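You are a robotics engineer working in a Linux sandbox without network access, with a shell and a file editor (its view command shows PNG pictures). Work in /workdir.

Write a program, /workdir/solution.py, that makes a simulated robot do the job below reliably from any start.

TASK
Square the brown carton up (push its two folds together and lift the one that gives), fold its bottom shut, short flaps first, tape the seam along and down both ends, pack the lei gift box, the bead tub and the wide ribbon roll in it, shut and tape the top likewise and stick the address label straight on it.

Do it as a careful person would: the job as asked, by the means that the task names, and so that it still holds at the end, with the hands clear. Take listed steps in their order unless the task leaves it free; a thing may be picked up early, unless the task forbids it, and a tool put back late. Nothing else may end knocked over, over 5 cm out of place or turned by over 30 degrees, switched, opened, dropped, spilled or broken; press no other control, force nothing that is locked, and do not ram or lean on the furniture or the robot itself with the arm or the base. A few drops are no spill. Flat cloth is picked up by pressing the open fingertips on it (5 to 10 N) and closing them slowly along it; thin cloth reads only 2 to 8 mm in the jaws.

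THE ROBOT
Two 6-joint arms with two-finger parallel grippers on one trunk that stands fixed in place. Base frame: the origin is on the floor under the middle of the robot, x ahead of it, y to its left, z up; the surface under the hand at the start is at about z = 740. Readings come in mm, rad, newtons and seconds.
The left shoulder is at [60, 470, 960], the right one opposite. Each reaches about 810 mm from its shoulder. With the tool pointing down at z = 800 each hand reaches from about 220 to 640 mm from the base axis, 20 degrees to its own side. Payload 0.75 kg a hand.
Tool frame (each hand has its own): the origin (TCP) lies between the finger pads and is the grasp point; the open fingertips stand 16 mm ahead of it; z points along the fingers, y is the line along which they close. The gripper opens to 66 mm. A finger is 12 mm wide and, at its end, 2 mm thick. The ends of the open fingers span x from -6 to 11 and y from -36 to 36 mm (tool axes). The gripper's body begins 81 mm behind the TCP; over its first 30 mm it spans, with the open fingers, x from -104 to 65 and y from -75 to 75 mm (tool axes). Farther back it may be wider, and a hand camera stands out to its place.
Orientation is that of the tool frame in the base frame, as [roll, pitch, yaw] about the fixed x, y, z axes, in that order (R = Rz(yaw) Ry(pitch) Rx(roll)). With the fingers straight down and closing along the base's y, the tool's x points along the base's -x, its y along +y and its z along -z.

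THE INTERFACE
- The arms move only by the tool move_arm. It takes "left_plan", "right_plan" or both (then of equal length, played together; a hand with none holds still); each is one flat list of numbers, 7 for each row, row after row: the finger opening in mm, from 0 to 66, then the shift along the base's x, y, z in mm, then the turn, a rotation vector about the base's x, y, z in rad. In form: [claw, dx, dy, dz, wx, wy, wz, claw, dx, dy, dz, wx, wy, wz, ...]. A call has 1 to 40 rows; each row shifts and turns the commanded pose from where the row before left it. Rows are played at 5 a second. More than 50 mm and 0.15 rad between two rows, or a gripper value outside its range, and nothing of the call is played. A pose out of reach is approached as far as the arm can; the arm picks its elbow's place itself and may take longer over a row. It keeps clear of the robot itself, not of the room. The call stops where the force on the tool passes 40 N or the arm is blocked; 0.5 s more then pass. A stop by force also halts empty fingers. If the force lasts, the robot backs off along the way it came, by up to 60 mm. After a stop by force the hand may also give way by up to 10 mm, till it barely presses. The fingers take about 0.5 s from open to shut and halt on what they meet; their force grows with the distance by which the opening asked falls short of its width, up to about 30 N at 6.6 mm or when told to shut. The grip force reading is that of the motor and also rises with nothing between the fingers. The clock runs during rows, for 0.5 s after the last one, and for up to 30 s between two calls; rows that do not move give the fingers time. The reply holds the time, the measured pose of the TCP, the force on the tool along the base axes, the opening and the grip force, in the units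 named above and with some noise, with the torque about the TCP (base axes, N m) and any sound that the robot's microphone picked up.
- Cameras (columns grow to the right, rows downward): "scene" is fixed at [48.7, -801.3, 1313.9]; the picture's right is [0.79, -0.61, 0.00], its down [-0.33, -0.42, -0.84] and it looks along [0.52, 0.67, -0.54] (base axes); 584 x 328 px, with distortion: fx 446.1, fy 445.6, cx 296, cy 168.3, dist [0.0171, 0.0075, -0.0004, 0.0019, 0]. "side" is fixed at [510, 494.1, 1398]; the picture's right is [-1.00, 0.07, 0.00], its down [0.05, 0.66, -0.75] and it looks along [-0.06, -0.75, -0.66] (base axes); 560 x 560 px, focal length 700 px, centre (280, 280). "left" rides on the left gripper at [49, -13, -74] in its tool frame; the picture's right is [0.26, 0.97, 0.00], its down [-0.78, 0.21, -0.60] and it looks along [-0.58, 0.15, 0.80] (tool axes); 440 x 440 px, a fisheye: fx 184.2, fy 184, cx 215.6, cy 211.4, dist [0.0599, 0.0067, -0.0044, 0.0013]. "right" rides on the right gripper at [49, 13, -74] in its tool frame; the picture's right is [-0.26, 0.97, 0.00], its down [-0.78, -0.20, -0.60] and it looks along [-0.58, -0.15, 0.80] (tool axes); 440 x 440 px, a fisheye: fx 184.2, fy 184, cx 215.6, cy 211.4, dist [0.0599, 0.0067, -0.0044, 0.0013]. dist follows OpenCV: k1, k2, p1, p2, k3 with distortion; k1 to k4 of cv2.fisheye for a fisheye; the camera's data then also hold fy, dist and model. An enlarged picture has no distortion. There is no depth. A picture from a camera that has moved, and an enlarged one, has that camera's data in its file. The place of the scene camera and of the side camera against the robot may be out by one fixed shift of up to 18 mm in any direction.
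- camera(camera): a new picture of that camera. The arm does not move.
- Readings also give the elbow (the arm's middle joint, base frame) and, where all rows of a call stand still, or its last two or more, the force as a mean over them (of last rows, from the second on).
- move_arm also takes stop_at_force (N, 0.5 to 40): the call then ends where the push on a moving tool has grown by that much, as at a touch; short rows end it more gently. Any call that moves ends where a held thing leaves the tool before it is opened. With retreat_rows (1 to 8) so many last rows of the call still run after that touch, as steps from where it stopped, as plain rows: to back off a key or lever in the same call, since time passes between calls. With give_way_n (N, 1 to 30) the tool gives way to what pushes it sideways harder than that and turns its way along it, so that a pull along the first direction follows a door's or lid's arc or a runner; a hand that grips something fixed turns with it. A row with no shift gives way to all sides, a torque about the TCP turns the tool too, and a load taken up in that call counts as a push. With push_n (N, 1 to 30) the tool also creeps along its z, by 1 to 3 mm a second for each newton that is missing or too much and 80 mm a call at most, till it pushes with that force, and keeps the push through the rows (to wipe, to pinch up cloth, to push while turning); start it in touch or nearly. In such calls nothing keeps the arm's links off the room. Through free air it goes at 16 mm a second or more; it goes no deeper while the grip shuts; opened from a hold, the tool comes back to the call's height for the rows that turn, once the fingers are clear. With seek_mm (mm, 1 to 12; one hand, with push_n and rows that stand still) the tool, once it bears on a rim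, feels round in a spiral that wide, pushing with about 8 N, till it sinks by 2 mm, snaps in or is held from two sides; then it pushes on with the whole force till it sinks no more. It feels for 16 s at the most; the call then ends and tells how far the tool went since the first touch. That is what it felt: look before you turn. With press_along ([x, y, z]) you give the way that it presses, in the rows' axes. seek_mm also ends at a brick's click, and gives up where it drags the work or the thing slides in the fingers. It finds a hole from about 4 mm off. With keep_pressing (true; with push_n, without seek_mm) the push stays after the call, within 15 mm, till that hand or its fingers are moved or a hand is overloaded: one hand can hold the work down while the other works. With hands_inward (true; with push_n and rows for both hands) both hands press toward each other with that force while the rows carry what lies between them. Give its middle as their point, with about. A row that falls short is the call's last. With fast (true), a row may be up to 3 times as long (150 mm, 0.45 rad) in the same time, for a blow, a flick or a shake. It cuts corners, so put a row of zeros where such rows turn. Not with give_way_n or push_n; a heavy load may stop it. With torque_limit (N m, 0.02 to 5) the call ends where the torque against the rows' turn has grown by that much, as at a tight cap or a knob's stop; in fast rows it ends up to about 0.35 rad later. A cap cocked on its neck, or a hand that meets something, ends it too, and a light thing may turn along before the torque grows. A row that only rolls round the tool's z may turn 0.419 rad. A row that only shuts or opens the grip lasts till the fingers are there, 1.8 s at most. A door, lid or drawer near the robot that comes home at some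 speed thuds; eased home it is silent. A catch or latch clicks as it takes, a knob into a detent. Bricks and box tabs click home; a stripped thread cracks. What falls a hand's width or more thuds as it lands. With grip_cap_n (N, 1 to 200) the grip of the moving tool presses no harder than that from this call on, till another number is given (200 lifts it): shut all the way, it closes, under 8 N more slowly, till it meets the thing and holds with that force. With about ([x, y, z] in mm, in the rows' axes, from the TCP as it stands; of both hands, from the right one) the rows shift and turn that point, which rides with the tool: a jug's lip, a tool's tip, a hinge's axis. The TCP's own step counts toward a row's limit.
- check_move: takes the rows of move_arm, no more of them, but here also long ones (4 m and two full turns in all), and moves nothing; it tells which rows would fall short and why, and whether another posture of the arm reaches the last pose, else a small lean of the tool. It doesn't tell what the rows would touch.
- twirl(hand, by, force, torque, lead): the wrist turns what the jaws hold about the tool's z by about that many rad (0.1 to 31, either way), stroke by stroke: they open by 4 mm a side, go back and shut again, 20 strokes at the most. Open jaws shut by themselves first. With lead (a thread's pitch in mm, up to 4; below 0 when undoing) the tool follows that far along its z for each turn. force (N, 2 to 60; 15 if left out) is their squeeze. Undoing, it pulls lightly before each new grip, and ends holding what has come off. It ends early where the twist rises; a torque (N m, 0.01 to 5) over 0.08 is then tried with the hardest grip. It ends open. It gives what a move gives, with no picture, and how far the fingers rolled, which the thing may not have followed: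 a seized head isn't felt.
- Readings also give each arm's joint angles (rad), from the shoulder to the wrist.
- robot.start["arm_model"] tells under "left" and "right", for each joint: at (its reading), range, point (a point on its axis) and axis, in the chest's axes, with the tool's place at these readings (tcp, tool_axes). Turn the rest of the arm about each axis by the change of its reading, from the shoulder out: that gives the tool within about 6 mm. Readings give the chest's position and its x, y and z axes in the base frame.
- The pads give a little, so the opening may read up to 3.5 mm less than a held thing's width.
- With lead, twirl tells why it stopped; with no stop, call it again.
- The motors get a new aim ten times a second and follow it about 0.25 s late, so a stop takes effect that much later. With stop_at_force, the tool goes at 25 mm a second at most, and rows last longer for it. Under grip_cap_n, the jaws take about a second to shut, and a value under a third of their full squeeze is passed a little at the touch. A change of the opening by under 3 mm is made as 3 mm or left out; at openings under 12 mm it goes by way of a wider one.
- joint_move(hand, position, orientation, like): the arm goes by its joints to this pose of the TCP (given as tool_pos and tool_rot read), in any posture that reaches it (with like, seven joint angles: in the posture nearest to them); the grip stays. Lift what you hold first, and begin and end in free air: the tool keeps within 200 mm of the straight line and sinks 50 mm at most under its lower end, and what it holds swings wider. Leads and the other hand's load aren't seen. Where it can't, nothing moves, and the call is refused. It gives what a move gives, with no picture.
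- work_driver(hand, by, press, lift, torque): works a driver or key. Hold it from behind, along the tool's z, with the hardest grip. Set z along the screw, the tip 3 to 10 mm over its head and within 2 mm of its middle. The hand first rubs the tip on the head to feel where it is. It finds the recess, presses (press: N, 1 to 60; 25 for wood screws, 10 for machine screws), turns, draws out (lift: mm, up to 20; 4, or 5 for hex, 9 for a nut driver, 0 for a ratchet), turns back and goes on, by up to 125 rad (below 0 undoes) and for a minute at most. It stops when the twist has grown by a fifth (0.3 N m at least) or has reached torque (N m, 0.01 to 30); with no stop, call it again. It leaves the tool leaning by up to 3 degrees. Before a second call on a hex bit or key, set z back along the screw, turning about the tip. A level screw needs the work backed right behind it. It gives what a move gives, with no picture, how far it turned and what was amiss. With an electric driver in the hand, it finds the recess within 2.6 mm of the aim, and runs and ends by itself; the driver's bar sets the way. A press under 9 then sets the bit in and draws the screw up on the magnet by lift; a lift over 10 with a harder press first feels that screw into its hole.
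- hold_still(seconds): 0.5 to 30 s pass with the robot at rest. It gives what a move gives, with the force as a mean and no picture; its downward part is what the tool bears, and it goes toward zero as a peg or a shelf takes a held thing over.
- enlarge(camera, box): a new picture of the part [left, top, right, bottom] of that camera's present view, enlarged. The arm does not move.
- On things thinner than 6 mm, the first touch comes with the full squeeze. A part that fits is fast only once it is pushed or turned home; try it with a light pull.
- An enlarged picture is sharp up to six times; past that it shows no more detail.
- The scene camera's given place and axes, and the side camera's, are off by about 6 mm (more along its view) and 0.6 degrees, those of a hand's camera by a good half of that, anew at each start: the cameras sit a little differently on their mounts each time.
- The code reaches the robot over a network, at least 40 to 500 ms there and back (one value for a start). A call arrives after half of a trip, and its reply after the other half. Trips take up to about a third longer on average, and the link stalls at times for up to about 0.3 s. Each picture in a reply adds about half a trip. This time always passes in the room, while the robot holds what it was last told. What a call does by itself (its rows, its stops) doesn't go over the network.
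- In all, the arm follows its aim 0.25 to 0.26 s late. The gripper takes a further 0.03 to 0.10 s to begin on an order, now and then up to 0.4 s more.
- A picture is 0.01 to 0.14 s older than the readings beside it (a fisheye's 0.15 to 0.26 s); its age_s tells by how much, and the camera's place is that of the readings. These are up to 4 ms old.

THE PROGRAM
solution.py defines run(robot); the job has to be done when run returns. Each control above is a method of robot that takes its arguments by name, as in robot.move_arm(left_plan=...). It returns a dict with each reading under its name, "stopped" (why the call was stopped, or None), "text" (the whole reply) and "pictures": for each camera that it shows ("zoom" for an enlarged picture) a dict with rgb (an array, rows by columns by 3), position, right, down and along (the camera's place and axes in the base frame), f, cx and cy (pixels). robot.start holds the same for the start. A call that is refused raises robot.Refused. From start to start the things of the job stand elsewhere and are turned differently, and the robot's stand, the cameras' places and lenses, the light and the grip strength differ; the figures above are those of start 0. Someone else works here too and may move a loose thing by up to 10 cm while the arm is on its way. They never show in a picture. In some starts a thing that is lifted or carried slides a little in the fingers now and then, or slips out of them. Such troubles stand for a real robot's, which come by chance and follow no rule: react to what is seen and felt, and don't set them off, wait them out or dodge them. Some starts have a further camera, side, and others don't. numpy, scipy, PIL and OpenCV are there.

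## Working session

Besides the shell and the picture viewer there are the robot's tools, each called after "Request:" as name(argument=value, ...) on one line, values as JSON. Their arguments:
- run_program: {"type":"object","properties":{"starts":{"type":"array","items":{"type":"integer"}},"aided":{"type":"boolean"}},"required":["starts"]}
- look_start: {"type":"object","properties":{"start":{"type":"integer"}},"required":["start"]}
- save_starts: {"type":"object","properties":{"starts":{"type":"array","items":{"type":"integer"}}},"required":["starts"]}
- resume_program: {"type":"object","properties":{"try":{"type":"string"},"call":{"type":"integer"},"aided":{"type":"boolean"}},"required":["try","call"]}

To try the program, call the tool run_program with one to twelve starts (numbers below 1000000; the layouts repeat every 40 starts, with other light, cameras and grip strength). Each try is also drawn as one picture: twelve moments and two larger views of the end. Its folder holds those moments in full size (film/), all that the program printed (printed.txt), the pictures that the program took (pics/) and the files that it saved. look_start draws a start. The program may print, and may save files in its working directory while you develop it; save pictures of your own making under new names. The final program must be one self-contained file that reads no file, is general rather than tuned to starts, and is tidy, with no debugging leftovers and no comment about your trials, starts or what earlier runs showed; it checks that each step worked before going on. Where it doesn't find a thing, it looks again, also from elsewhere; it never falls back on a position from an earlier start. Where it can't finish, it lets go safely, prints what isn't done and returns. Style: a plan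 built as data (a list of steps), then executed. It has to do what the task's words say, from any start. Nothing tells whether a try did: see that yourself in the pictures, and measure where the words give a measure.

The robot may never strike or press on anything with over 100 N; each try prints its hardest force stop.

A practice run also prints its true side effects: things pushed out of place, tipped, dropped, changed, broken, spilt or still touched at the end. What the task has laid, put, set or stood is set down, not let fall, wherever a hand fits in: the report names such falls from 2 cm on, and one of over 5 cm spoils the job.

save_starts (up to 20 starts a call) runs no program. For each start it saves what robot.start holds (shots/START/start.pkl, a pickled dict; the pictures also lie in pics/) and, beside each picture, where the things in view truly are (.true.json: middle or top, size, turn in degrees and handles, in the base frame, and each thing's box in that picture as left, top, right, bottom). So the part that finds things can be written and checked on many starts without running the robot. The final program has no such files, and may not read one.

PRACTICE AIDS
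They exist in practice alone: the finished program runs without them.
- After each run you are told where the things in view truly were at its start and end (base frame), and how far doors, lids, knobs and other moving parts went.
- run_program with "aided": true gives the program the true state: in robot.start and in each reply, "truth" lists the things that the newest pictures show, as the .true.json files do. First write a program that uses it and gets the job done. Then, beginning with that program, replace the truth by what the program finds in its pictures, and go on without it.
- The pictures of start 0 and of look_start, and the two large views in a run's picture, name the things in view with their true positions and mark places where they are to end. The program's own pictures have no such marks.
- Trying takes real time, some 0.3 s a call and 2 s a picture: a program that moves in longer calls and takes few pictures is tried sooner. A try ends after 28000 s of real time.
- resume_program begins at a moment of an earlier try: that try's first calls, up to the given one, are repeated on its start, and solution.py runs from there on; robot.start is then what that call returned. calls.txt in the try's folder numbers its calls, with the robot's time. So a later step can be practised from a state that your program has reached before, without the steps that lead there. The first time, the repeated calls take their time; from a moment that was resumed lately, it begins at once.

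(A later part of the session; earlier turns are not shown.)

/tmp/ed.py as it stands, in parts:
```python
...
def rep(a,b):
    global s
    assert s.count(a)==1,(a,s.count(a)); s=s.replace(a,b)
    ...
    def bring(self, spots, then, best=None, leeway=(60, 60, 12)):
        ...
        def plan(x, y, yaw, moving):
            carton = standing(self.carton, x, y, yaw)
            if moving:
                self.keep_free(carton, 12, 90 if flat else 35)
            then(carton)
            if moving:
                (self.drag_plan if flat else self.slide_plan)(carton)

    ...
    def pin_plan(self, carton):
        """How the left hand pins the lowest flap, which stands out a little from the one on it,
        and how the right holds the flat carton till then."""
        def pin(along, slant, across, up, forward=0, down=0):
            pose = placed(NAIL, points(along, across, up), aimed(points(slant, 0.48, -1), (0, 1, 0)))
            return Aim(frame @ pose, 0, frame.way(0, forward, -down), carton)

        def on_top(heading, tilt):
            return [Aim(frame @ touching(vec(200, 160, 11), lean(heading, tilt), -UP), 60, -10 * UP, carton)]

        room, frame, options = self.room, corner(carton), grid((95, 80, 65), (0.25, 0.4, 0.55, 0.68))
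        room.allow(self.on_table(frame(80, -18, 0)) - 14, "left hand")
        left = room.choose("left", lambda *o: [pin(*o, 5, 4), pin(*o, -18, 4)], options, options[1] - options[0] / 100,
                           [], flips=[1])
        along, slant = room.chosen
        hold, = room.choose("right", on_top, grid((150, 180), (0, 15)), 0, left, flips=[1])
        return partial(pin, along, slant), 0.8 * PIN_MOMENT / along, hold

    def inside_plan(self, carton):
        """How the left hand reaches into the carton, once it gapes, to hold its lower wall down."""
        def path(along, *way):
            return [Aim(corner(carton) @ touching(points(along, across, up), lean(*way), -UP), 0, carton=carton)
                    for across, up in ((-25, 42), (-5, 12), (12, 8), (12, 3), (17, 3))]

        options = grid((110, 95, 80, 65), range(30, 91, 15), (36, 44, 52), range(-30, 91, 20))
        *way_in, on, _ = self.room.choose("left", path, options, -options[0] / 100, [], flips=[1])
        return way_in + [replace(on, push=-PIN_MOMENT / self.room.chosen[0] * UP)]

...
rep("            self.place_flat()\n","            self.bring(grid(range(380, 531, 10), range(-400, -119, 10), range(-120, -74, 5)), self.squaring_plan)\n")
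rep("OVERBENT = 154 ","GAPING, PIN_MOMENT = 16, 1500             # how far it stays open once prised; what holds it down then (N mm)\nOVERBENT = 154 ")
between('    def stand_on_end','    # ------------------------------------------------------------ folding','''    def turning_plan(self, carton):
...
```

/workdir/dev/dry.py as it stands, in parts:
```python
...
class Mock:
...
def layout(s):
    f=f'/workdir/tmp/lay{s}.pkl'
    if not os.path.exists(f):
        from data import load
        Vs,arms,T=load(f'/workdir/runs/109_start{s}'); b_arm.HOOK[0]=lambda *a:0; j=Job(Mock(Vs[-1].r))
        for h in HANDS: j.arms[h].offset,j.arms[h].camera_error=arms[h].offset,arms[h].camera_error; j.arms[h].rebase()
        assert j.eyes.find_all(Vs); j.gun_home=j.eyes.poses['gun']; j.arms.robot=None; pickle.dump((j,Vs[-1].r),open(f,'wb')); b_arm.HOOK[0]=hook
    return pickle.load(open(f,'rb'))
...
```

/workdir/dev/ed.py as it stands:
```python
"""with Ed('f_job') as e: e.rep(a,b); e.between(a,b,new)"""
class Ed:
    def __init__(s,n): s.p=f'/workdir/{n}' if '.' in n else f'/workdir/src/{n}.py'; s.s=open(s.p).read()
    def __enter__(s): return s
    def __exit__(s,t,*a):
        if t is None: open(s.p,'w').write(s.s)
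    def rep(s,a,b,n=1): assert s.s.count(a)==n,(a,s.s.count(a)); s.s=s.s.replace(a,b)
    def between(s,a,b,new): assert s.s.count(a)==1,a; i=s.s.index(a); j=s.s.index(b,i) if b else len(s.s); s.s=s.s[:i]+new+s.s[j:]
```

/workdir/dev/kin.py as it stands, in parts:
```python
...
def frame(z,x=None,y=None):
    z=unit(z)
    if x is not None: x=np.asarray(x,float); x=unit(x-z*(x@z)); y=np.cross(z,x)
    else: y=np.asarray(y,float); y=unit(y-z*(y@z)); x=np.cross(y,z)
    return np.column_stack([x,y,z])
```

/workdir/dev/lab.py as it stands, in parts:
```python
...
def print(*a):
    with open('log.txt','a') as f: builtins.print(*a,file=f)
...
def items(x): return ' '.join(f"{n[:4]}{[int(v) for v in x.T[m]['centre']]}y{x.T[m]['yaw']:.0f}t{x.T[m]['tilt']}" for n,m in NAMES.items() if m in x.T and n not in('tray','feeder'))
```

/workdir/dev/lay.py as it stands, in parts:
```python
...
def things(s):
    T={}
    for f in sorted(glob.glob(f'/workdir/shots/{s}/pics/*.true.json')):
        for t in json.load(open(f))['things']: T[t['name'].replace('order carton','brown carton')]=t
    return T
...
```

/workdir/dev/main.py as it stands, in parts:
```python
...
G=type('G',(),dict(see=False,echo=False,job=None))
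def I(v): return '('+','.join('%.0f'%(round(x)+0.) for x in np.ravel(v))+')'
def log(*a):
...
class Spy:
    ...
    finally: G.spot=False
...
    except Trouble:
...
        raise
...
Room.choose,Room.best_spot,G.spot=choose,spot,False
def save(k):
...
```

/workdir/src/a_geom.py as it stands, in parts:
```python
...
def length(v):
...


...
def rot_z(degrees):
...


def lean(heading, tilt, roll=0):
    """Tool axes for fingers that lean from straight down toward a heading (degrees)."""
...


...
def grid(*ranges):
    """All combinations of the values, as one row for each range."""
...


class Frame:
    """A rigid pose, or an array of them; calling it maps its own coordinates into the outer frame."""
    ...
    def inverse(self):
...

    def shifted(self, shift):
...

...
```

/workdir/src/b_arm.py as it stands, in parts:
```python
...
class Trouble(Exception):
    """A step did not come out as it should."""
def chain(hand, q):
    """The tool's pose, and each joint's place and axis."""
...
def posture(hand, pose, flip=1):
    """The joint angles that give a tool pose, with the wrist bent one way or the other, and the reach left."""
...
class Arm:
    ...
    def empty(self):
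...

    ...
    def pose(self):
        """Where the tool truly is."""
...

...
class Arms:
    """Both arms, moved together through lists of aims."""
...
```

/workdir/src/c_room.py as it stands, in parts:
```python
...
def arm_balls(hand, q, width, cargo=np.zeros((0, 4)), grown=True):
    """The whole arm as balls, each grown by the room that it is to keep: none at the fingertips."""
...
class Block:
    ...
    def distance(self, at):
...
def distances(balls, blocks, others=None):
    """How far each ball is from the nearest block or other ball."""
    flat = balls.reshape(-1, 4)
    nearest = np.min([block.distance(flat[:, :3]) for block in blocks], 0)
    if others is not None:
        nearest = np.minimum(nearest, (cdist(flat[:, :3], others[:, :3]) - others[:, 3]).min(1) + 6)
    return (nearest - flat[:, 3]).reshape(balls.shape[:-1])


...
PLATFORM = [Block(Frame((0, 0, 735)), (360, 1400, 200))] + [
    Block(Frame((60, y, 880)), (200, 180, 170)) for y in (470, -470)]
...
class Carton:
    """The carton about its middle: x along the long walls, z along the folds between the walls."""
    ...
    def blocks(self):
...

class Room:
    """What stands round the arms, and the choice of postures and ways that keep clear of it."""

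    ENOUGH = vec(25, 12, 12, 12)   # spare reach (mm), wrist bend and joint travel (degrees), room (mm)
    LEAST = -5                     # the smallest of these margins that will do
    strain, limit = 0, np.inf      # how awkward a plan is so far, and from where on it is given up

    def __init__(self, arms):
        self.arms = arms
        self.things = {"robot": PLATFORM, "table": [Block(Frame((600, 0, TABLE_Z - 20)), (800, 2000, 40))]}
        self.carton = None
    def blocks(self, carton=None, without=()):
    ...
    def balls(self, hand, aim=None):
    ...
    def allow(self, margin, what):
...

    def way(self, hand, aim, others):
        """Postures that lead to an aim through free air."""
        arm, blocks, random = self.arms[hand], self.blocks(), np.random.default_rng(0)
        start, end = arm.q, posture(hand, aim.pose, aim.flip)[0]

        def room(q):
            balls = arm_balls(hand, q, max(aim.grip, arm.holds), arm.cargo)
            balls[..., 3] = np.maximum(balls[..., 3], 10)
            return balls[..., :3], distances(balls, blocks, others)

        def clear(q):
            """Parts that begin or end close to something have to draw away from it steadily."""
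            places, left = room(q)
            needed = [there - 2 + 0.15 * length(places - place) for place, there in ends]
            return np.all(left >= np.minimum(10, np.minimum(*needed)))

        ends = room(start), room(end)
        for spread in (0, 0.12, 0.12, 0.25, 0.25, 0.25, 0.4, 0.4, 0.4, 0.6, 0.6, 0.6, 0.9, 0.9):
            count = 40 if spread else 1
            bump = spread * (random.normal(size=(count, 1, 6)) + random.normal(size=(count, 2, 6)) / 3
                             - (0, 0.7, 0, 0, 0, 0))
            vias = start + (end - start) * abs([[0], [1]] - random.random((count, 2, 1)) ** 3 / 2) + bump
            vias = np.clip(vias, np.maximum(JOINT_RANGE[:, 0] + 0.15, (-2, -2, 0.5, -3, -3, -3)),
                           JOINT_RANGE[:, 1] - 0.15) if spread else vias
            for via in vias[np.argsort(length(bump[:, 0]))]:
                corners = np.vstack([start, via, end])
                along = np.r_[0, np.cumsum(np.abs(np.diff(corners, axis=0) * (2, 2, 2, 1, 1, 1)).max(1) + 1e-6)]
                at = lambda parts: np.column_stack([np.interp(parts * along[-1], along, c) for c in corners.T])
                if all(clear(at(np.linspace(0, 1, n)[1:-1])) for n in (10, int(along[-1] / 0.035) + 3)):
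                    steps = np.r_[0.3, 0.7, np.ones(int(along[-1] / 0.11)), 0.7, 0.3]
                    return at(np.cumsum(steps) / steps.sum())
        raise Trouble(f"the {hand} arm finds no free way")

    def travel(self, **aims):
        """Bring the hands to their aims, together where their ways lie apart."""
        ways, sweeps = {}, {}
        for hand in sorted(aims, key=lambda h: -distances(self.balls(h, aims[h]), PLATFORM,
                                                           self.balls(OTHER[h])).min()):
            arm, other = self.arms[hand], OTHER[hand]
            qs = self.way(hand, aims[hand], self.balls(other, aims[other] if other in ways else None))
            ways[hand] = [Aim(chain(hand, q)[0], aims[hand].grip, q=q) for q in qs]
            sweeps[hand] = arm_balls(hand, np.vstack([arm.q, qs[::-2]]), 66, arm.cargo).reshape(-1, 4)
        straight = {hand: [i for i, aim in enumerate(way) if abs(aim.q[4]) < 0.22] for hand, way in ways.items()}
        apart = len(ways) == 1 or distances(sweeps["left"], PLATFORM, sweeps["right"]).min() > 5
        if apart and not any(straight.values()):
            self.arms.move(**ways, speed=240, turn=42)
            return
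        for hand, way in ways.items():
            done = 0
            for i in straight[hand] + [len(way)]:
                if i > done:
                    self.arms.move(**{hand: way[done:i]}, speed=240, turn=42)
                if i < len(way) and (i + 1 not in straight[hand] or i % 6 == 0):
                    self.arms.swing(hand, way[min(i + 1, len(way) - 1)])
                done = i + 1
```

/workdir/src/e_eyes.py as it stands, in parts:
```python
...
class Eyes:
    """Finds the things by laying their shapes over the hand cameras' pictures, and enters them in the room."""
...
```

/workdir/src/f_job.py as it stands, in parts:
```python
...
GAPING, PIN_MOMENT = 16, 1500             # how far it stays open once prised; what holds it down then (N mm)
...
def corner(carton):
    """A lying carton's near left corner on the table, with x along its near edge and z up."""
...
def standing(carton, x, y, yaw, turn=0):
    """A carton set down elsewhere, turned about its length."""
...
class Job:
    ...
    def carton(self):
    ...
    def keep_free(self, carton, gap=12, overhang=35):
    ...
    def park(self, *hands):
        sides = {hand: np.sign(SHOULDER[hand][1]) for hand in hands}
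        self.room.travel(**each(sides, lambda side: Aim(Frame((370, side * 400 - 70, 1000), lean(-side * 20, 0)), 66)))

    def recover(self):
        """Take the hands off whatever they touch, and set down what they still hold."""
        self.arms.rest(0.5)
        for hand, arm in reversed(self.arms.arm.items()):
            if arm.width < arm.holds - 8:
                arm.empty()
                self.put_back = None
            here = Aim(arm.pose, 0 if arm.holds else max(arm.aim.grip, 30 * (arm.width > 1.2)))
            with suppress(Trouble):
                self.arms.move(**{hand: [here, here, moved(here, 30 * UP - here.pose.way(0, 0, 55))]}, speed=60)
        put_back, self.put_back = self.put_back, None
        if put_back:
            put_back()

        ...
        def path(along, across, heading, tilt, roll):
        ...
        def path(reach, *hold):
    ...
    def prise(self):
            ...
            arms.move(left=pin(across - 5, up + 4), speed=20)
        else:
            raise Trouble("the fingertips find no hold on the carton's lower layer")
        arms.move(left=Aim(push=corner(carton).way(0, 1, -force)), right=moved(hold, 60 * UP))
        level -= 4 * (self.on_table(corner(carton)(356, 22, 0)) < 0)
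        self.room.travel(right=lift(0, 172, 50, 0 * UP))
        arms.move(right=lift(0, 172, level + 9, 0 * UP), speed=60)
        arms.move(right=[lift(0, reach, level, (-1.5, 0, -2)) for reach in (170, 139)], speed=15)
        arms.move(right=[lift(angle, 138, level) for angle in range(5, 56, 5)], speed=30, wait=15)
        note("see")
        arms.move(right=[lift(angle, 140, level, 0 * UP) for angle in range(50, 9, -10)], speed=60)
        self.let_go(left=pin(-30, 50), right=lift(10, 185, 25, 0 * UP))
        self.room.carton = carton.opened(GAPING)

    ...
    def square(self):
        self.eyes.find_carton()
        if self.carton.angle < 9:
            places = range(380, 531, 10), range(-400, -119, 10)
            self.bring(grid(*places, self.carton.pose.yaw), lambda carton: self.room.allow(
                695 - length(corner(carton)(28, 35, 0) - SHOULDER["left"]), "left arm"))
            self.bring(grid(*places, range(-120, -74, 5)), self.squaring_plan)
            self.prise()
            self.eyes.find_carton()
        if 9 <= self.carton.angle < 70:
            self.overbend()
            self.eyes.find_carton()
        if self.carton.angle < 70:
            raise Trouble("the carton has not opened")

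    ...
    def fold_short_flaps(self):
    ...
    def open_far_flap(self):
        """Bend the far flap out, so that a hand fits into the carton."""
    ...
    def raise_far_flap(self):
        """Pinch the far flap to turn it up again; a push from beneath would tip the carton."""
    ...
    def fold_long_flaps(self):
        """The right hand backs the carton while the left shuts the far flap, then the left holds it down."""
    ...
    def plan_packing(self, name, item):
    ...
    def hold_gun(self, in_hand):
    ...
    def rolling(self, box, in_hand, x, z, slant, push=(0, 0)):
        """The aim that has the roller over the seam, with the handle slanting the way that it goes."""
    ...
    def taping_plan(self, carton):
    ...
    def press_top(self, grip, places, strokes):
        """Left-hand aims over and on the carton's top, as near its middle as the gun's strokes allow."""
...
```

View /workdir/tmp/m.png

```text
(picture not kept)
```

```bash
cd /workdir && PYTHONPATH=dev python3 - <<'E'
from ed import *
with Ed('dev/main.py') as e:
    e.rep('Room.choose,Room.best_spot,G.spot=','''_way=Room.way
def way(s,hand,aim,others):
    try: return _way(s,hand,aim,others)
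    except Trouble:
        for a in(s.arms[hand].aim,aim):
            b=s.balls(hand,replace(a,grip=aim.grip)); D={n:distances(b,k) for n,k in dict(s.things,carton=s.carton.blocks() if s.carton else []).items() if k}; D['arm']=distances(b,PLATFORM[1:],others)
            log('   noway',hand,I(a.pose.p),I(np.degrees(posture(hand,a.pose,a.flip)[0])),{n:(round(d.min()),int(d.argmin())) for n,d in D.items() if d.min()<15})
        raise
Room.way=way
Room.choose,Room.best_spot,G.spot=''')
with Ed('f_job') as e:
    e.rep('16, 1500 ','20, 1150 '); e.rep('0.8 * PIN_MOMENT','PIN_MOMENT'); e.rep('(-18,','(-13,',5); e.rep(' -18, 4)',' -13, 4)'); e.rep('frame(80, -18, 0)','frame(80, -13, 0)')
    e.rep('self.keep_free(carton, 12, 90 if flat else 35)','self.keep_free(carton, *(6, 90) if flat else (12, 35))')
    e.rep('range(30, 91, 15), (36, 44, 52), range(-30, 91, 20))','range(50, 91, 10), (44, 48, 52), range(-30, 91, 20))')
    e.rep('range(5, 56, 5)], speed=30, wait=15','range(5, 66, 5)], speed=30, wait=30'); e.rep('range(50, 9, -10)','range(60, 9, -10)')
    e.rep('''lambda carton: self.room.allow(
                695 - length(corner(carton)(28, 35, 0) - SHOULDER["left"]), "left arm"))''','''lambda carton: self.room.allow(
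                710 - length(corner(carton)(28, 35, 0) - SHOULDER["left"]), "left arm"))''')
E
time UNTIL=3 python3 dev/dry.py 13 20 10 4 39 6| sed 's/pin -*0.0 -2.0 5 5.0 3.0; //' | cut -c1-1100
```

```text
#### 13
[1] [2] spot bring (430,-240,-67,1) s0.0 1s; noway right (427,-234,814) (33,29,98,0,53,-80) {'arm': (0, 53)}; noway right (303,-319,967) (32,-29,141,0,38,0) {}; TROUBLE the right arm finds no free way ['square:314', 'bring:208', 'find_carton:286', 'look_at:107', 'travel:259', 'way:84', 'way:251']; ABORT; 
#### 20
[1] [2] spot bring (396,-128,-80,0) s0.0 0s; spot bring (460,-150,-100,1) s1.5 11s; spot bring (460,-150,-100,0) s1.0 0s; tight inside_plan left (110,75,52,70) 1 (110,18,11,0); noway left (312,-46,795) (-76,45,91,83,38,-48) {'robot': (2, 32)}; noway left (383,37,1039) (-53,16,78,0,56,0) {}; TROUBLE the left arm finds no free way ['square:321', 'find_carton:286', 'look_at:107', 'travel:259', 'way:84', 'way:251']; ABORT; 
#### 10
[1] [2] spot bring (383,-202,-63,0) s0.0 0s; {'keep_free:93': (3864, (-102, '(480,-400,-80,1)')), 'pin_plan:225le2': (397, (-103, '(420,-290,-90,1)')), 'pin_plan:225le0': (310, (-111, '(430,-300,-75,1)')), 'pin_plan:225le1': (31, (-103, '(390,-250,-100,1)')), 'lift_plan:249ri3': (18, (-111, '(390,-350,-110,1)')), 'lift_plan:249ri2': (4, (-111, '(380,-320,-115,1)')), 'pin_plan:225le3': (15, (-112, '(410,-240,-95,1)')), 'inside_plan:239le2': (3, (-110, '(400,-340,-105,1)'))}; TROUBLE there is no free place on the table ['square:316', 'bring:204', 'spot:78', 'best_spot:217']; ABORT; 
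#### 4
[1] [2] spot bring (341,-143,-109,0) s0.0 0s; spot bring (410,-320,-110,1) s14.4 4s; tight drag_plan left (28,35,75,36,0) 1 (16,3,-3,1); spot bring (410,-320,-110,0) s8.8 2s; tight pin_plan left (65,1) 1 (26,9,-1,22); tight inside_plan left (65,60,52,30) 1 (51,0,1,-3); noway left (300,-147,797) (-74,52,74,77,19,-62) {'robot': (-2, 32)}; noway left (349,-91,1009) (-63,30,65,0,45,0) {}; TROUBLE the left arm finds no free way ['square:321', 'find_carton:286', 'look_at:107', 'travel:259', 'way:84', 'way:251']; ABORT; 
#### 39
[1] [2] spot bring (407,-286,-105,0) s0.3 0s; spot bring (410,-260,-110,1) s10.9 6s; spot bring (410,-260,-110,0) s8.0 2s; tight inside_plan left (65,60,52,30) 1 (106,-1,10,-3); noway left (300,-87,797) (-72,44,92,108,18,-93) {'robot': (-2, 32)}; noway left (360,-65,1039) (-61,34,50,0,67,0) {}; TROUBLE the left arm finds no free way ['square:321', 'find_carton:286', 'look_at:107', 'travel:259', 'way:84', 'way:251']; ABORT; 
#### 6
[1] [2] spot bring (470,-250,-90,1) s0.0 0s; spot bring (470,-250,-90,0) s0.0 0s; spot bring (470,-250,-90,0) s5.6 5s; tight inside_plan left (65,60,52,30) 1 (52,18,1,-3); noway left (307,-126,797) (-78,55,69,69,39,-68) {'robot': (-2, 36)}; noway left (390,-55,1039) (-58,36,46,0,68,0) {}; TROUBLE the left arm finds no free way ['square:321', 'find_carton:286', 'look_at:107', 'travel:259', 'way:84', 'way:251']; ABORT; Traceback (most recent call last):
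  File "<stdin>", line 14, in <module>
  File "/workdir/dev/ed.py", line 7, in rep
    def rep(s,a,b,n=1): assert s.s.count(a)==n,(a,s.s.count(a)); s.s=s.s.replace(a,b)
                               ^^^^^^^^^^^^^^^
AssertionError: ('(-18,', 4)

real	0m33.454s
user	1m4.607s
sys	0m0.280s
```

```bash
cd /workdir && PYTHONPATH=dev python3 - <<'E'
from ed import *
with Ed('f_job') as e:
    e.rep('16, 1500 ','20, 1150 '); e.rep('0.8 * PIN_MOMENT','PIN_MOMENT'); e.rep('(-18,','(-13,',4); e.rep(' -18, 4)',' -13, 4)'); e.rep('frame(80, -18, 0)','frame(80, -13, 0)')
    e.rep('self.keep_free(carton, 12, 90 if flat else 35)','self.keep_free(carton, *(6, 90) if flat else (12, 35))')
    e.rep('range(30, 91, 15), (36, 44, 52), range(-30, 91, 20))','range(50, 91, 10), (44, 48, 52), range(-30, 91, 20))')
    e.rep('range(5, 56, 5)], speed=30, wait=15','range(5, 66, 5)], speed=30, wait=30'); e.rep('range(50, 9, -10)','range(60, 9, -10)')
    e.rep('695 - length(corner','710 - length(corner')
    e.between('        sides = {hand: np.sign','    def recover','''        self.room.travel(**{hand: PARKED[hand] for hand in hands})

''')
with Ed('c_room') as e:
    e.rep('\n\nclass Room:','''
PARKED = {"left": Aim(Frame((370, 330, 1000), lean(-20, 0)), 66), "right": Aim(Frame((370, -470, 1000), lean(20, 0)), 66)}


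class Room:''')
    e.between('    def way(','        straight = ','''    def way(self, hand, aim, others):
        """Postures that lead to an aim through free air: straight, or else up, round and down again."""
        arm, blocks, random = self.arms[hand], self.blocks(), np.random.default_rng(0)
        start, end = arm.q, posture(hand, aim.pose, aim.flip)[0]

        def room(q):
            balls = arm_balls(hand, q, max(aim.grip, arm.holds), arm.cargo)
            balls[..., 3] = np.maximum(balls[..., 3], 10)
            return balls[..., :3], distances(balls, blocks, others)

        def clear(q, slope):
            """Parts that begin or end close to something have to draw away from it steadily."""
            places, left = room(q)
            needed = [there - 2 + slope * length(places - place) for place, there in ends]
            return np.all(left >= np.minimum(10, np.minimum(*needed)))

        def detour(spread):
            rises = random.uniform(-50, 150, (2, 1)).clip(0, 700 * spread) * (UP + random.normal(0, 0.25, (2, 3)))
            up, down = (posture(hand, at.pose.shifted(rise), at.flip)[0] for at, rise in zip((arm.aim, aim), rises))
            between = up + random.random() * (down - up) + spread * random.normal((0, -0.7, 0, 0, 0, 0))
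            low = np.min([np.maximum(JOINT_RANGE[:, 0] + 0.15, (-2, -2, 0.5, -3, -3, -3)), start, end], 0)
            high = np.max([JOINT_RANGE[:, 1] - 0.15, start, end], 0)
            corners = np.clip([start, up, between, down, end], low, high)
            return corners, np.r_[0, np.cumsum(np.abs(np.diff(corners, axis=0) * (2, 2, 2, 1, 1, 1)).max(1) + 1e-6)]

        ends = room(start), room(end)
        for slope, spread in grid((0.15, 0.03), (0, 0.1, 0.2, 0.2, 0.3, 0.3, 0.4, 0.4, 0.6, 0.6, 0.9)).T:
            for corners, along in sorted((detour(spread) for _ in range(40 if spread else 1)), key=lambda d: d[1][-1]):
                at = lambda parts: np.column_stack([np.interp(parts * along[-1], along, c) for c in corners.T])
                if all(clear(at(np.linspace(0, 1, n)[1:-1]), slope) for n in (10, int(along[-1] / 0.035) + 3)):
                    steps = np.r_[0.3, 0.7, np.ones(int(along[-1] / 0.11)), 0.7, 0.3]
                    return at(np.cumsum(steps) / steps.sum())
        raise Trouble(f"the {hand} arm finds no free way")

    def travel(self, **aims):
        """Bring the hands to their aims, together where their ways lie apart."""
        ways, sweeps = {}, {}
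        free = lambda hand: distances(self.balls(hand, aims[hand]), [], self.balls(OTHER[hand])).min()
        order = sorted(aims, key=free, reverse=True)
        if len(order) == 2 and free(order[0]) < 15:
            self.travel(**{order[1]: PARKED[order[1]]})
        for hand in order:
            arm, other = self.arms[hand], OTHER[hand]
            qs = self.way(hand, aims[hand], self.balls(other, aims[other] if other in ways else None))
            ways[hand] = [Aim(chain(hand, q)[0], aims[hand].grip, q=q) for q in qs]
            sweeps[hand] = arm_balls(hand, np.vstack([arm.q, qs[::-2]]), 66, arm.cargo).reshape(-1, 4)
''')
    e.rep('nearest = np.min([block.distance(flat[:, :3]) for block in blocks], 0)','nearest = np.min([block.distance(flat[:, :3]) for block in blocks], 0, initial=np.inf)')
    e.rep('distances(sweeps["left"], PLATFORM, sweeps["right"])','distances(sweeps["left"], [], sweeps["right"])')
E
time python3 dev/dry.py 13 20 10 4 39 6| sed 's/pin -*0.0 -2.0 5 5.0 3.0; //;s/bend [^;]*; //g;s/roll [^;]*; //g' | cut -c1-1800
```

```text
#### 13
[1] [2] spot bring (430,-260,-67,1) s0.0 1s; spot bring (430,-260,-67,0) s0.0 0s; spot bring (420,-290,-110,1) s9.1 15s; tight drag_plan left (28,80,45,36,0) 1 (19,14,-2,17); spot bring (420,-290,-110,0) s7.1 3s; tight inside_plan left (80,70,52,70) 1 (51,9,1,-2); [3] spot bring (440,-250,-70,1) s3.5 4s; tight slide_plan right (56,0,50,180) -1 (359,2,10,-3); spot bring (440,-250,-70,0) s0.5 0s; spot carry (440,-240,-60) s1.4 3s; [4] tight push_short_flaps left (0,0,0,92,80,0) -1 (66,4,13,-1); TROUBLE the right arm has no room ['fold_short_flaps:446', 'push_short_flaps:417', 'choose:68', 'choose:202', 'bear:165'] [38.4 93.2 -5.3 99. ]; ABORT; 
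#### 20
[1] [2] spot bring (396,-128,-80,0) s0.0 0s; spot bring (460,-150,-100,1) s1.5 16s; spot bring (460,-150,-100,0) s1.0 0s; tight inside_plan left (110,80,52,70) 1 (98,23,9,1); [3] spot bring (440,-100,-80,1) s1.5 13s; tight slide_plan right (56,0,45,180) 1 (259,12,15,2); spot bring (440,-100,-80,0) s0.2 0s; spot carry (420,-220,-55) s2.2 4s; tight carry_plan left (40,0,150,9) -1 (115,22,12,-2); [4] tight push_short_flaps left (0,0,0,86,80,0) -1 (90,9,17,0); TROUBLE the right arm has no room ['fold_short_flaps:446', 'push_short_flaps:417', 'choose:68', 'choose:202', 'bear:165'] [36.3 94.3 -7.3 99. ]; ABORT; 
#### 10
[1] [2] spot bring (383,-202,-63,0) s0.0 0s; {'keep_free:93': (3738, (-102, '(480,-360,-80,1)')), 'pin_plan:224le2': (422, (-103, '(420,-290,-90,1)')), 'pin_plan:224le0': (347, (-112, '(450,-320,-80,1)')), 'lift_plan:248ri1': (3, (-109, '(390,-220,-115,1)')), 'pin_plan:224le1': (28, (-103, '(400,-250,-100,1)')), 'pin_plan:224le3': (29, (-106, '(420,-310,-95,1)')), 'lift_plan:248ri3': (36, (-109, '(390,-230,-110,1)')), 'lift_plan:248ri2': (4, (-109, '(380,-280,-110,1)')), 'inside_plan:238le2': (32, (-107, '(410,-260,-100,1)')), 'inside_plan:238le1': (2, (-108, '(400,-230,-105,1)')), 'inside_plan:238le3': (1, (-107, '(420,-230,-100,1)'))}; TROUBLE there is no free place on the table ['square:315', 'bring:203', 'spot:78', 'best_spot:219']; ABORT; 
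#### 4
[1] [2] spot bring (341,-143,-109,0) s0.0 0s; spot bring (410,-280,-110,1) s11.1 6s; tight drag_plan left (28,35,30,24,0) 1 (23,4,2,12); spot bring (410,-280,-110,0) s7.6 3s; tight inside_plan left (65,70,52,70) 1 (75,8,5,-4); noway left (298,-109,795) (-76,49,82,84,28,-37) {'robot': (-4, 32)}; noway left (346,-54,1078) (-61,31,47,0,72,0) {}; TROUBLE the left arm finds no free way ['square:320', 'find_carton:286', 'look_at:107', 'travel:265', 'way:84', 'way:254']; ABORT; 
#### 39
[1] [2] spot bring (407,-286,-105,0) s0.0 0s; spot bring (440,-270,-100,1) s9.2 3s; spot bring (440,-270,-100,0) s6.7 2s; tight inside_plan left (80,60,52,10) 1 (58,9,3,-5); [3] spot bring (420,-250,-70,1) s3.4 6s; tight slide_plan right (56,0,50,180) -1 (369,3,6,-3); spot bring (420,-250,-70,0) s0.3 0s; spot carry (420,-240,-60) s1.3 4s; [4] tight push_short_flaps left (0,0,0,86,80,0) -1 (75,5,15,0); tight push_short_flaps right (0,0,0,86,64,0) 1 (58,84,-1,12); TROUBLE the left arm has no room ['fold_short_flaps:448', 'crease_short_flaps:436', 'choose:68', 'choose:202', 'bear:165'] [-7.3 41.  -0.2 99. ]; ABORT; 
#### 6
[1] [2] spot bring (470,-268,-90,0) s0.0 0s; spot bring (450,-240,-105,1) s4.5 14s; tight drag_plan left (28,35,30,24,0) 1 (20,26,0,8); spot bring (450,-240,-105,0) s2.9 5s; tight inside_plan left (110,70,52,70) 1 (53,13,1,0); [3] spot bring (440,-200,-70,1) s2.6 7s; tight slide_plan right (44,0,45,180) -1 (321,7,9,-5); spot bring (440,-200,-70,0) s0.3 0s; spot carry (420,-220,-55) s1.6 4s; tight carry_plan left (40,0,150,9) -1 (115,16,12,1); [4] tight push_short_flaps left (0,0,0,86,80,0) -1 (90,9,17,0); tight push_short_flaps right (0,0,0,86,64,0) 1 (36,87,-3,12); tight crease_short_flaps left (30,-90) 1 (8,36,10,1); [5] TROUBLE the left arm has no room ['fold_long_flaps:523',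 'choose:68', 'choose:202', 'bear:165'] [-7.9 37.3 -2.9 99. ]; ABORT; 
real	1m22.881s
user	2m25.033s
sys	0m0.290s
```

```bash
cd /workdir && cat > dev/spots.py <<'E'
"""which work spots suit which skill (empty table)"""
from dry import *
Room.travel=lambda s,**a:[s.arms[h].order(x) for h,x in a.items()]
def mv(s,**k):
    for h in HANDS:
        if k.get(h):
            a=k[h][-1] if isinstance(k[h],list) else k[h]; s[h].aim=replace(a,pose=a.pose or s[h].aim.pose)
Arms.move=mv; Arms.settle=lambda *a,**k:0; Arms.squeeze=lambda *a:21.8; Eyes.find_carton=lambda s:0; Job.bend=lambda *a:0; Job.let_go=lambda s,**a:mv(s.arms,**a)
Room.travel=lambda s,**a:mv(s.arms,**a)
REC=[]
def bear(s,strain,what):
    f=sys._getframe(3); f=f.f_back if f.f_code.co_name[0]=='<' else f
    REC.append((f.f_code.co_name,what[0],s.margins[:3].min(),s.margins.copy(),s.chosen,strain))
Room.bear=bear
def tape(j):
    j.taping_plan(j.carton); j.hold_gun(GUN_HELD); j.lead=np.zeros(3)
    for r in TAPE_RUN: j.press_top(*r)
    j.arms['right'].empty()
def pack(j):
    for n in PACKED:
        it=SHAPES[n].parts[0]; j.plan_packing(n,replace(it,pose=Frame((400,-430,760),rot_z(-90))))
def at(spot):
    G.spot=True; j,r=layout(20); G.job=j; G.rb=j.arms.robot=Spy(Mock(r)); j.room.things={k:j.room.things[k] for k in('robot','table')}; REC.clear()
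    for h in HANDS: j.arms[h].offset=np.zeros(6)
    j.park(*HANDS); c=Carton(Frame(),lower=SHUT if TOPSIDE else (0,0,0,0)); j.room.carton=standing(c,*spot)
    if TOPSIDE: j.open_far_flap(); pack(j)
    j.fold_short_flaps()
    if TOPSIDE: j.raise_far_flap()
    j.fold_long_flaps(); tape(j); return list(REC)
TOPSIDE=int(sys.argv[1]); os.chdir('/tmp/dry20')
if len(sys.argv)>3:
    for k,r in enumerate(at([float(x) for x in sys.argv[2:]])): print(chr(97+k),r[0],r[1],I(r[3]),I(r[4]),'%.1f'%r[5])
else:
  X,Y=range(340,441,20),range(-140,-261,-20)
  for yaw in eval(sys.argv[2]):
    R=mp.Pool(2).map(at,[(x,y,yaw) for y in Y for x in X]); print('yaw',yaw,*X)
    for i,y in enumerate(Y): print(y,*['%-9s'%(''.join(chr(97+k)+str(r[3].argmin()) for k,r in enumerate(rs) if r[5]>=99)[:8] or '%.0f'%sum(r[5] for r in rs)) for rs in R[i*len(X):][:len(X)]])
E
python3 dev/spots.py 0 400 -200 -55; time python3 dev/spots.py 0 '(-45,-55,-65)'
```

```text
a push_short_flaps l (110,5,23,5) (0,0,0,92,72,0) 0.7
b push_short_flaps r (57,84,-2,12) (0,0,0,86,64,0) 1.3
c crease_short_flaps l (24,35,16,3) (27,-90) 0.6
d crease_short_flaps r (95,57,14,5) (24,-90) 0.3
e fold_long_flaps r (308,11,34,7) (-45,0,0,30,0,0) 0.2
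f fold_long_flaps l (17,18,13,8) (-45,60,75,60,40,260) 0.4
g fold_long_flaps r (214,13,45,10) (-40,0,0,20,30,0) 0.0
h taping_plan r (-2,34,8,50) (0) 1.3
i press_top l (22,24,20,22) (-75,0,0,40,0) 0.5
j press_top l (15,44,14,10) (-85,58,-45,40,220) 0.9
k press_top l (16,42,15,10) (-85,30,-45,40,220) 1.1
yaw -45 340 360 380 400 420 440
-140 h0        4         4         b2        b0        b0h0     
-160 3         3         b2        b2        b2        b0h0     
-180 3         b2        b2        b2        b2h0      b0h0     
-200 b2        b2        b2        b2        b2h0      b0h0     
-220 b2        b2        b2        b2        b2h0      b0c0f0h0 
-240 b2        b2        b2c0      b2c0f0    b2c0f0h0  b0c0f0h0 
-260 b2c0e3f0  b2c0f0i0  b2c0f0i0  b2c0f0h0  b2c0f0h0  b0c0f0h0 
yaw -55 340 360 380 400 420 440
-140 h0        h0        h0        h0        h0        h0       
-160 h0        h0        h0        h0        h0        h0       
-180 h0        h0        h0        h0        h0        h0       
-200 h0        h0        6         7         10        14       
-220 5         5         7         10        b2f0      b2f0k0   
-240 6         8         f0        b2f0      b2c0f0i0  b2c0f0i0 
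-260 f0        c0f0      b2c0f0i0  b2c0f0i0  b2c0f0i0  b2c0f0i0 
yaw -65 340 360 380 400 420 440
-140 h0        h0        h0        h0        h0        h0       
-160 h0        h0        h0        h0        h0        h0       
-180 h0        h0        h0        h0        h0k0      h0k0     
-200 h0        h0        h0        h0k0      f0h0j0k0  f0h0j0k0 
-220 h0        h0        h0k0      f0h0j0k0  f0h0j0k0  f0h0j0k0 
-240 h0        f0h0      f0h0j0k0  f0h0j0k0  c0f0h0i0  c0f0h0i0 
-260 f0k0      f0j0k0    c0f0i0j0  c0f0i0j0  c0f0i0j0  c0f0i0j0 
real	0m38.073s
user	1m8.801s
sys	0m1.776s
```

```bash
cd /workdir && cat > /tmp/t.py <<'E'
import sys; sys.path.insert(0,'/workdir/dev')
from dry import *
j,r=layout(20)
W=[(WALL_RUN+40,TOP-34,-58),(WALL_RUN,TOP-40,-58),(WALL_RUN,TOP-40,-45),(0,TOP_RUN,0),(-END+10,TOP_RUN,12),(-END+10,TOP_RUN,-10),(-WALL_RUN-8,TOP_RUN,40),(-WALL_RUN-8,TOP_RUN,64),(-WALL_RUN-8,TOP-14,74),(-WALL_RUN-8,TOP-14,55),(-WALL_RUN,TOP-48,66),(-WALL_RUN,TOP-48,55),(-WALL_RUN-75,TOP-20,55),(-WALL_RUN-65,TOP,30)]
print([w[2] for w in W])
for spot in((400,-200,-55),(380,-160,-65),(380,-180,-58),(400,-170,-50),(420,-170,-45)):
    c=standing(Carton(Frame()),*spot)
    print(spot,I([posture('right',j.rolling(c.pose,GUN_HELD,*w).pose)[1] for w in W]))
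print([I(c.pose.inverse()(j.rolling(c.pose,GUN_HELD,*w).pose(0,0,-HAND))) for w in W])
E
python3 /tmp/t.py; python3 dev/spots.py 1 380 -180 -55; time python3 dev/spots.py 1 '(-45,-55,-65)'
```

```text
[-58, -58, -45, 0, 12, -10, 40, 64, 74, 55, 66, 55, 55, 30]
(400, -200, -55) (56,89,108,165,135,171,71,37,31,57,53,73,6,60)
(380, -160, -65) (157,186,197,160,87,154,-8,-56,-66,-33,-42,-18,-89,-19)
(380, -180, -58) (101,133,149,169,120,170,41,1,-7,22,16,37,-32,30)
(400, -170, -50) (33,66,85,150,126,158,69,38,32,57,54,72,7,57)
(420, -170, -45) (-18,15,36,135,131,147,92,69,66,86,86,102,40,81)
['(473,-123,171)', '(433,-123,165)', '(391,-123,231)', '(34,-123,406)', '(-142,-123,406)', '(-11,-123,395)', '(-327,-123,348)', '(-426,-123,245)', '(-453,-123,165)', '(-394,-123,262)', '(-424,-123,174)', '(-386,-123,228)', '(-461,-123,256)', '(-332,-123,365)']
a open_far_flap r (196,40,49,12) (-10,15,0) 0.0
b open_far_flap l (19,29,13,5) (-50,-60,-75,40,30,150) 0.7
c plan_transfer r (181,15,32,0) (-90,12,20,0) 1.3
d plan_transfer r (133,20,32,13) (-90,4,0,0) 0.0
e plan_transfer r (123,22,30,-4) (-90,-16,0,0) 1.9
f push_short_flaps l (134,15,18,6) (0,0,0,86,72,0) 0.3
g push_short_flaps r (75,75,5,12) (0,0,0,86,64,0) 0.4
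h crease_short_flaps l (53,26,15,5) (24,90) 0.4
i crease_short_flaps r (131,45,17,5) (24,-90) 0.3
j raise_far_flap l (50,13,11,15) (50,40,0) 0.0
k fold_long_flaps r (362,0,22,12) (-45,0,0,40,0,0) 1.2
l fold_long_flaps l (31,20,12,13) (-45,45,75,50,35,200) 0.2
m fold_long_flaps r (248,12,36,11) (0,0,0,20,20,0) 0.2
n taping_plan r (-7,19,-5,99) (0) 102.6
o press_top l (21,19,10,22) (-25,0,0,40,0) 0.1
p press_top l (29,35,10,10) (-55,52,-45,40,180) 0.4
q press_top l (19,26,7,12) (-25,0,-30,40,0) 0.2
yaw -45 340 360 380 400 420 440
-140 f3        f3        7         g2        g2        g0n2     
-160 f3        f3        7         g2        g2n2      g0n0     
-180 f3        f3m1      12        g2        g2n2      g0n0     
-200 f3        f3k1      c2g2k1    c2g2k1    c2g2n2    g0n0     
-220 f3        c2f3g2k1  c2g2k1    c2g2k1    c3g2n2    c3g0n0   
-240 c2f3k2    c2f3g2k1  c2g2k1    c3g2k1n2  c3g2h2j2  c3g0h0j2 
-260 c2f3g2j1  c2f3g2h2  c3g2h0j2  c3g2h0j0  c3g2h0j0  b0c3g0h0 
yaw -55 340 360 380 400 420 440
-140 n0        n0        n0        n0        n0        g2n0     
-160 n0        n0        n0        n0        n0        g2n0     
-180 n0        n0        n0        n0        n0        g2n0     
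-200 9         8         9         10        12        g2       
-220 9         10        12        15        19        g2l2     
-240 12        13        c3        c3k1      c3k2l0    b0g2h0j2 
-260 c3        c3k1      c3d3l0    b2c3h2k1  b0c2g2h0  b0c2g2h0 
yaw -65 340 360 380 400 420 440
-140 n0        n0        n0        n0        n0        n0       
-160 n0        n0        n0        n0        n0        j2n0     
-180 n0        n0        n0        n0        n0        j0n0p3q2 
-200 n0        n0        n0        n0        j2n0p3q2  b2j0n0p3 
-220 n0        n0        n0        j2n0p2q2  b0j0l2n0  b0j0l0n0 
-240 n0        23        j2l2q2    b0c2j0l0  b0c2j0l0  b0c2j0l0 
-260 25        b2c2j2l0  b0c2d2j0  b0c2d2j0  b0c2h0j0  b0c2h0j0 
real	1m23.690s
user	2m29.365s
sys	0m4.291s
```

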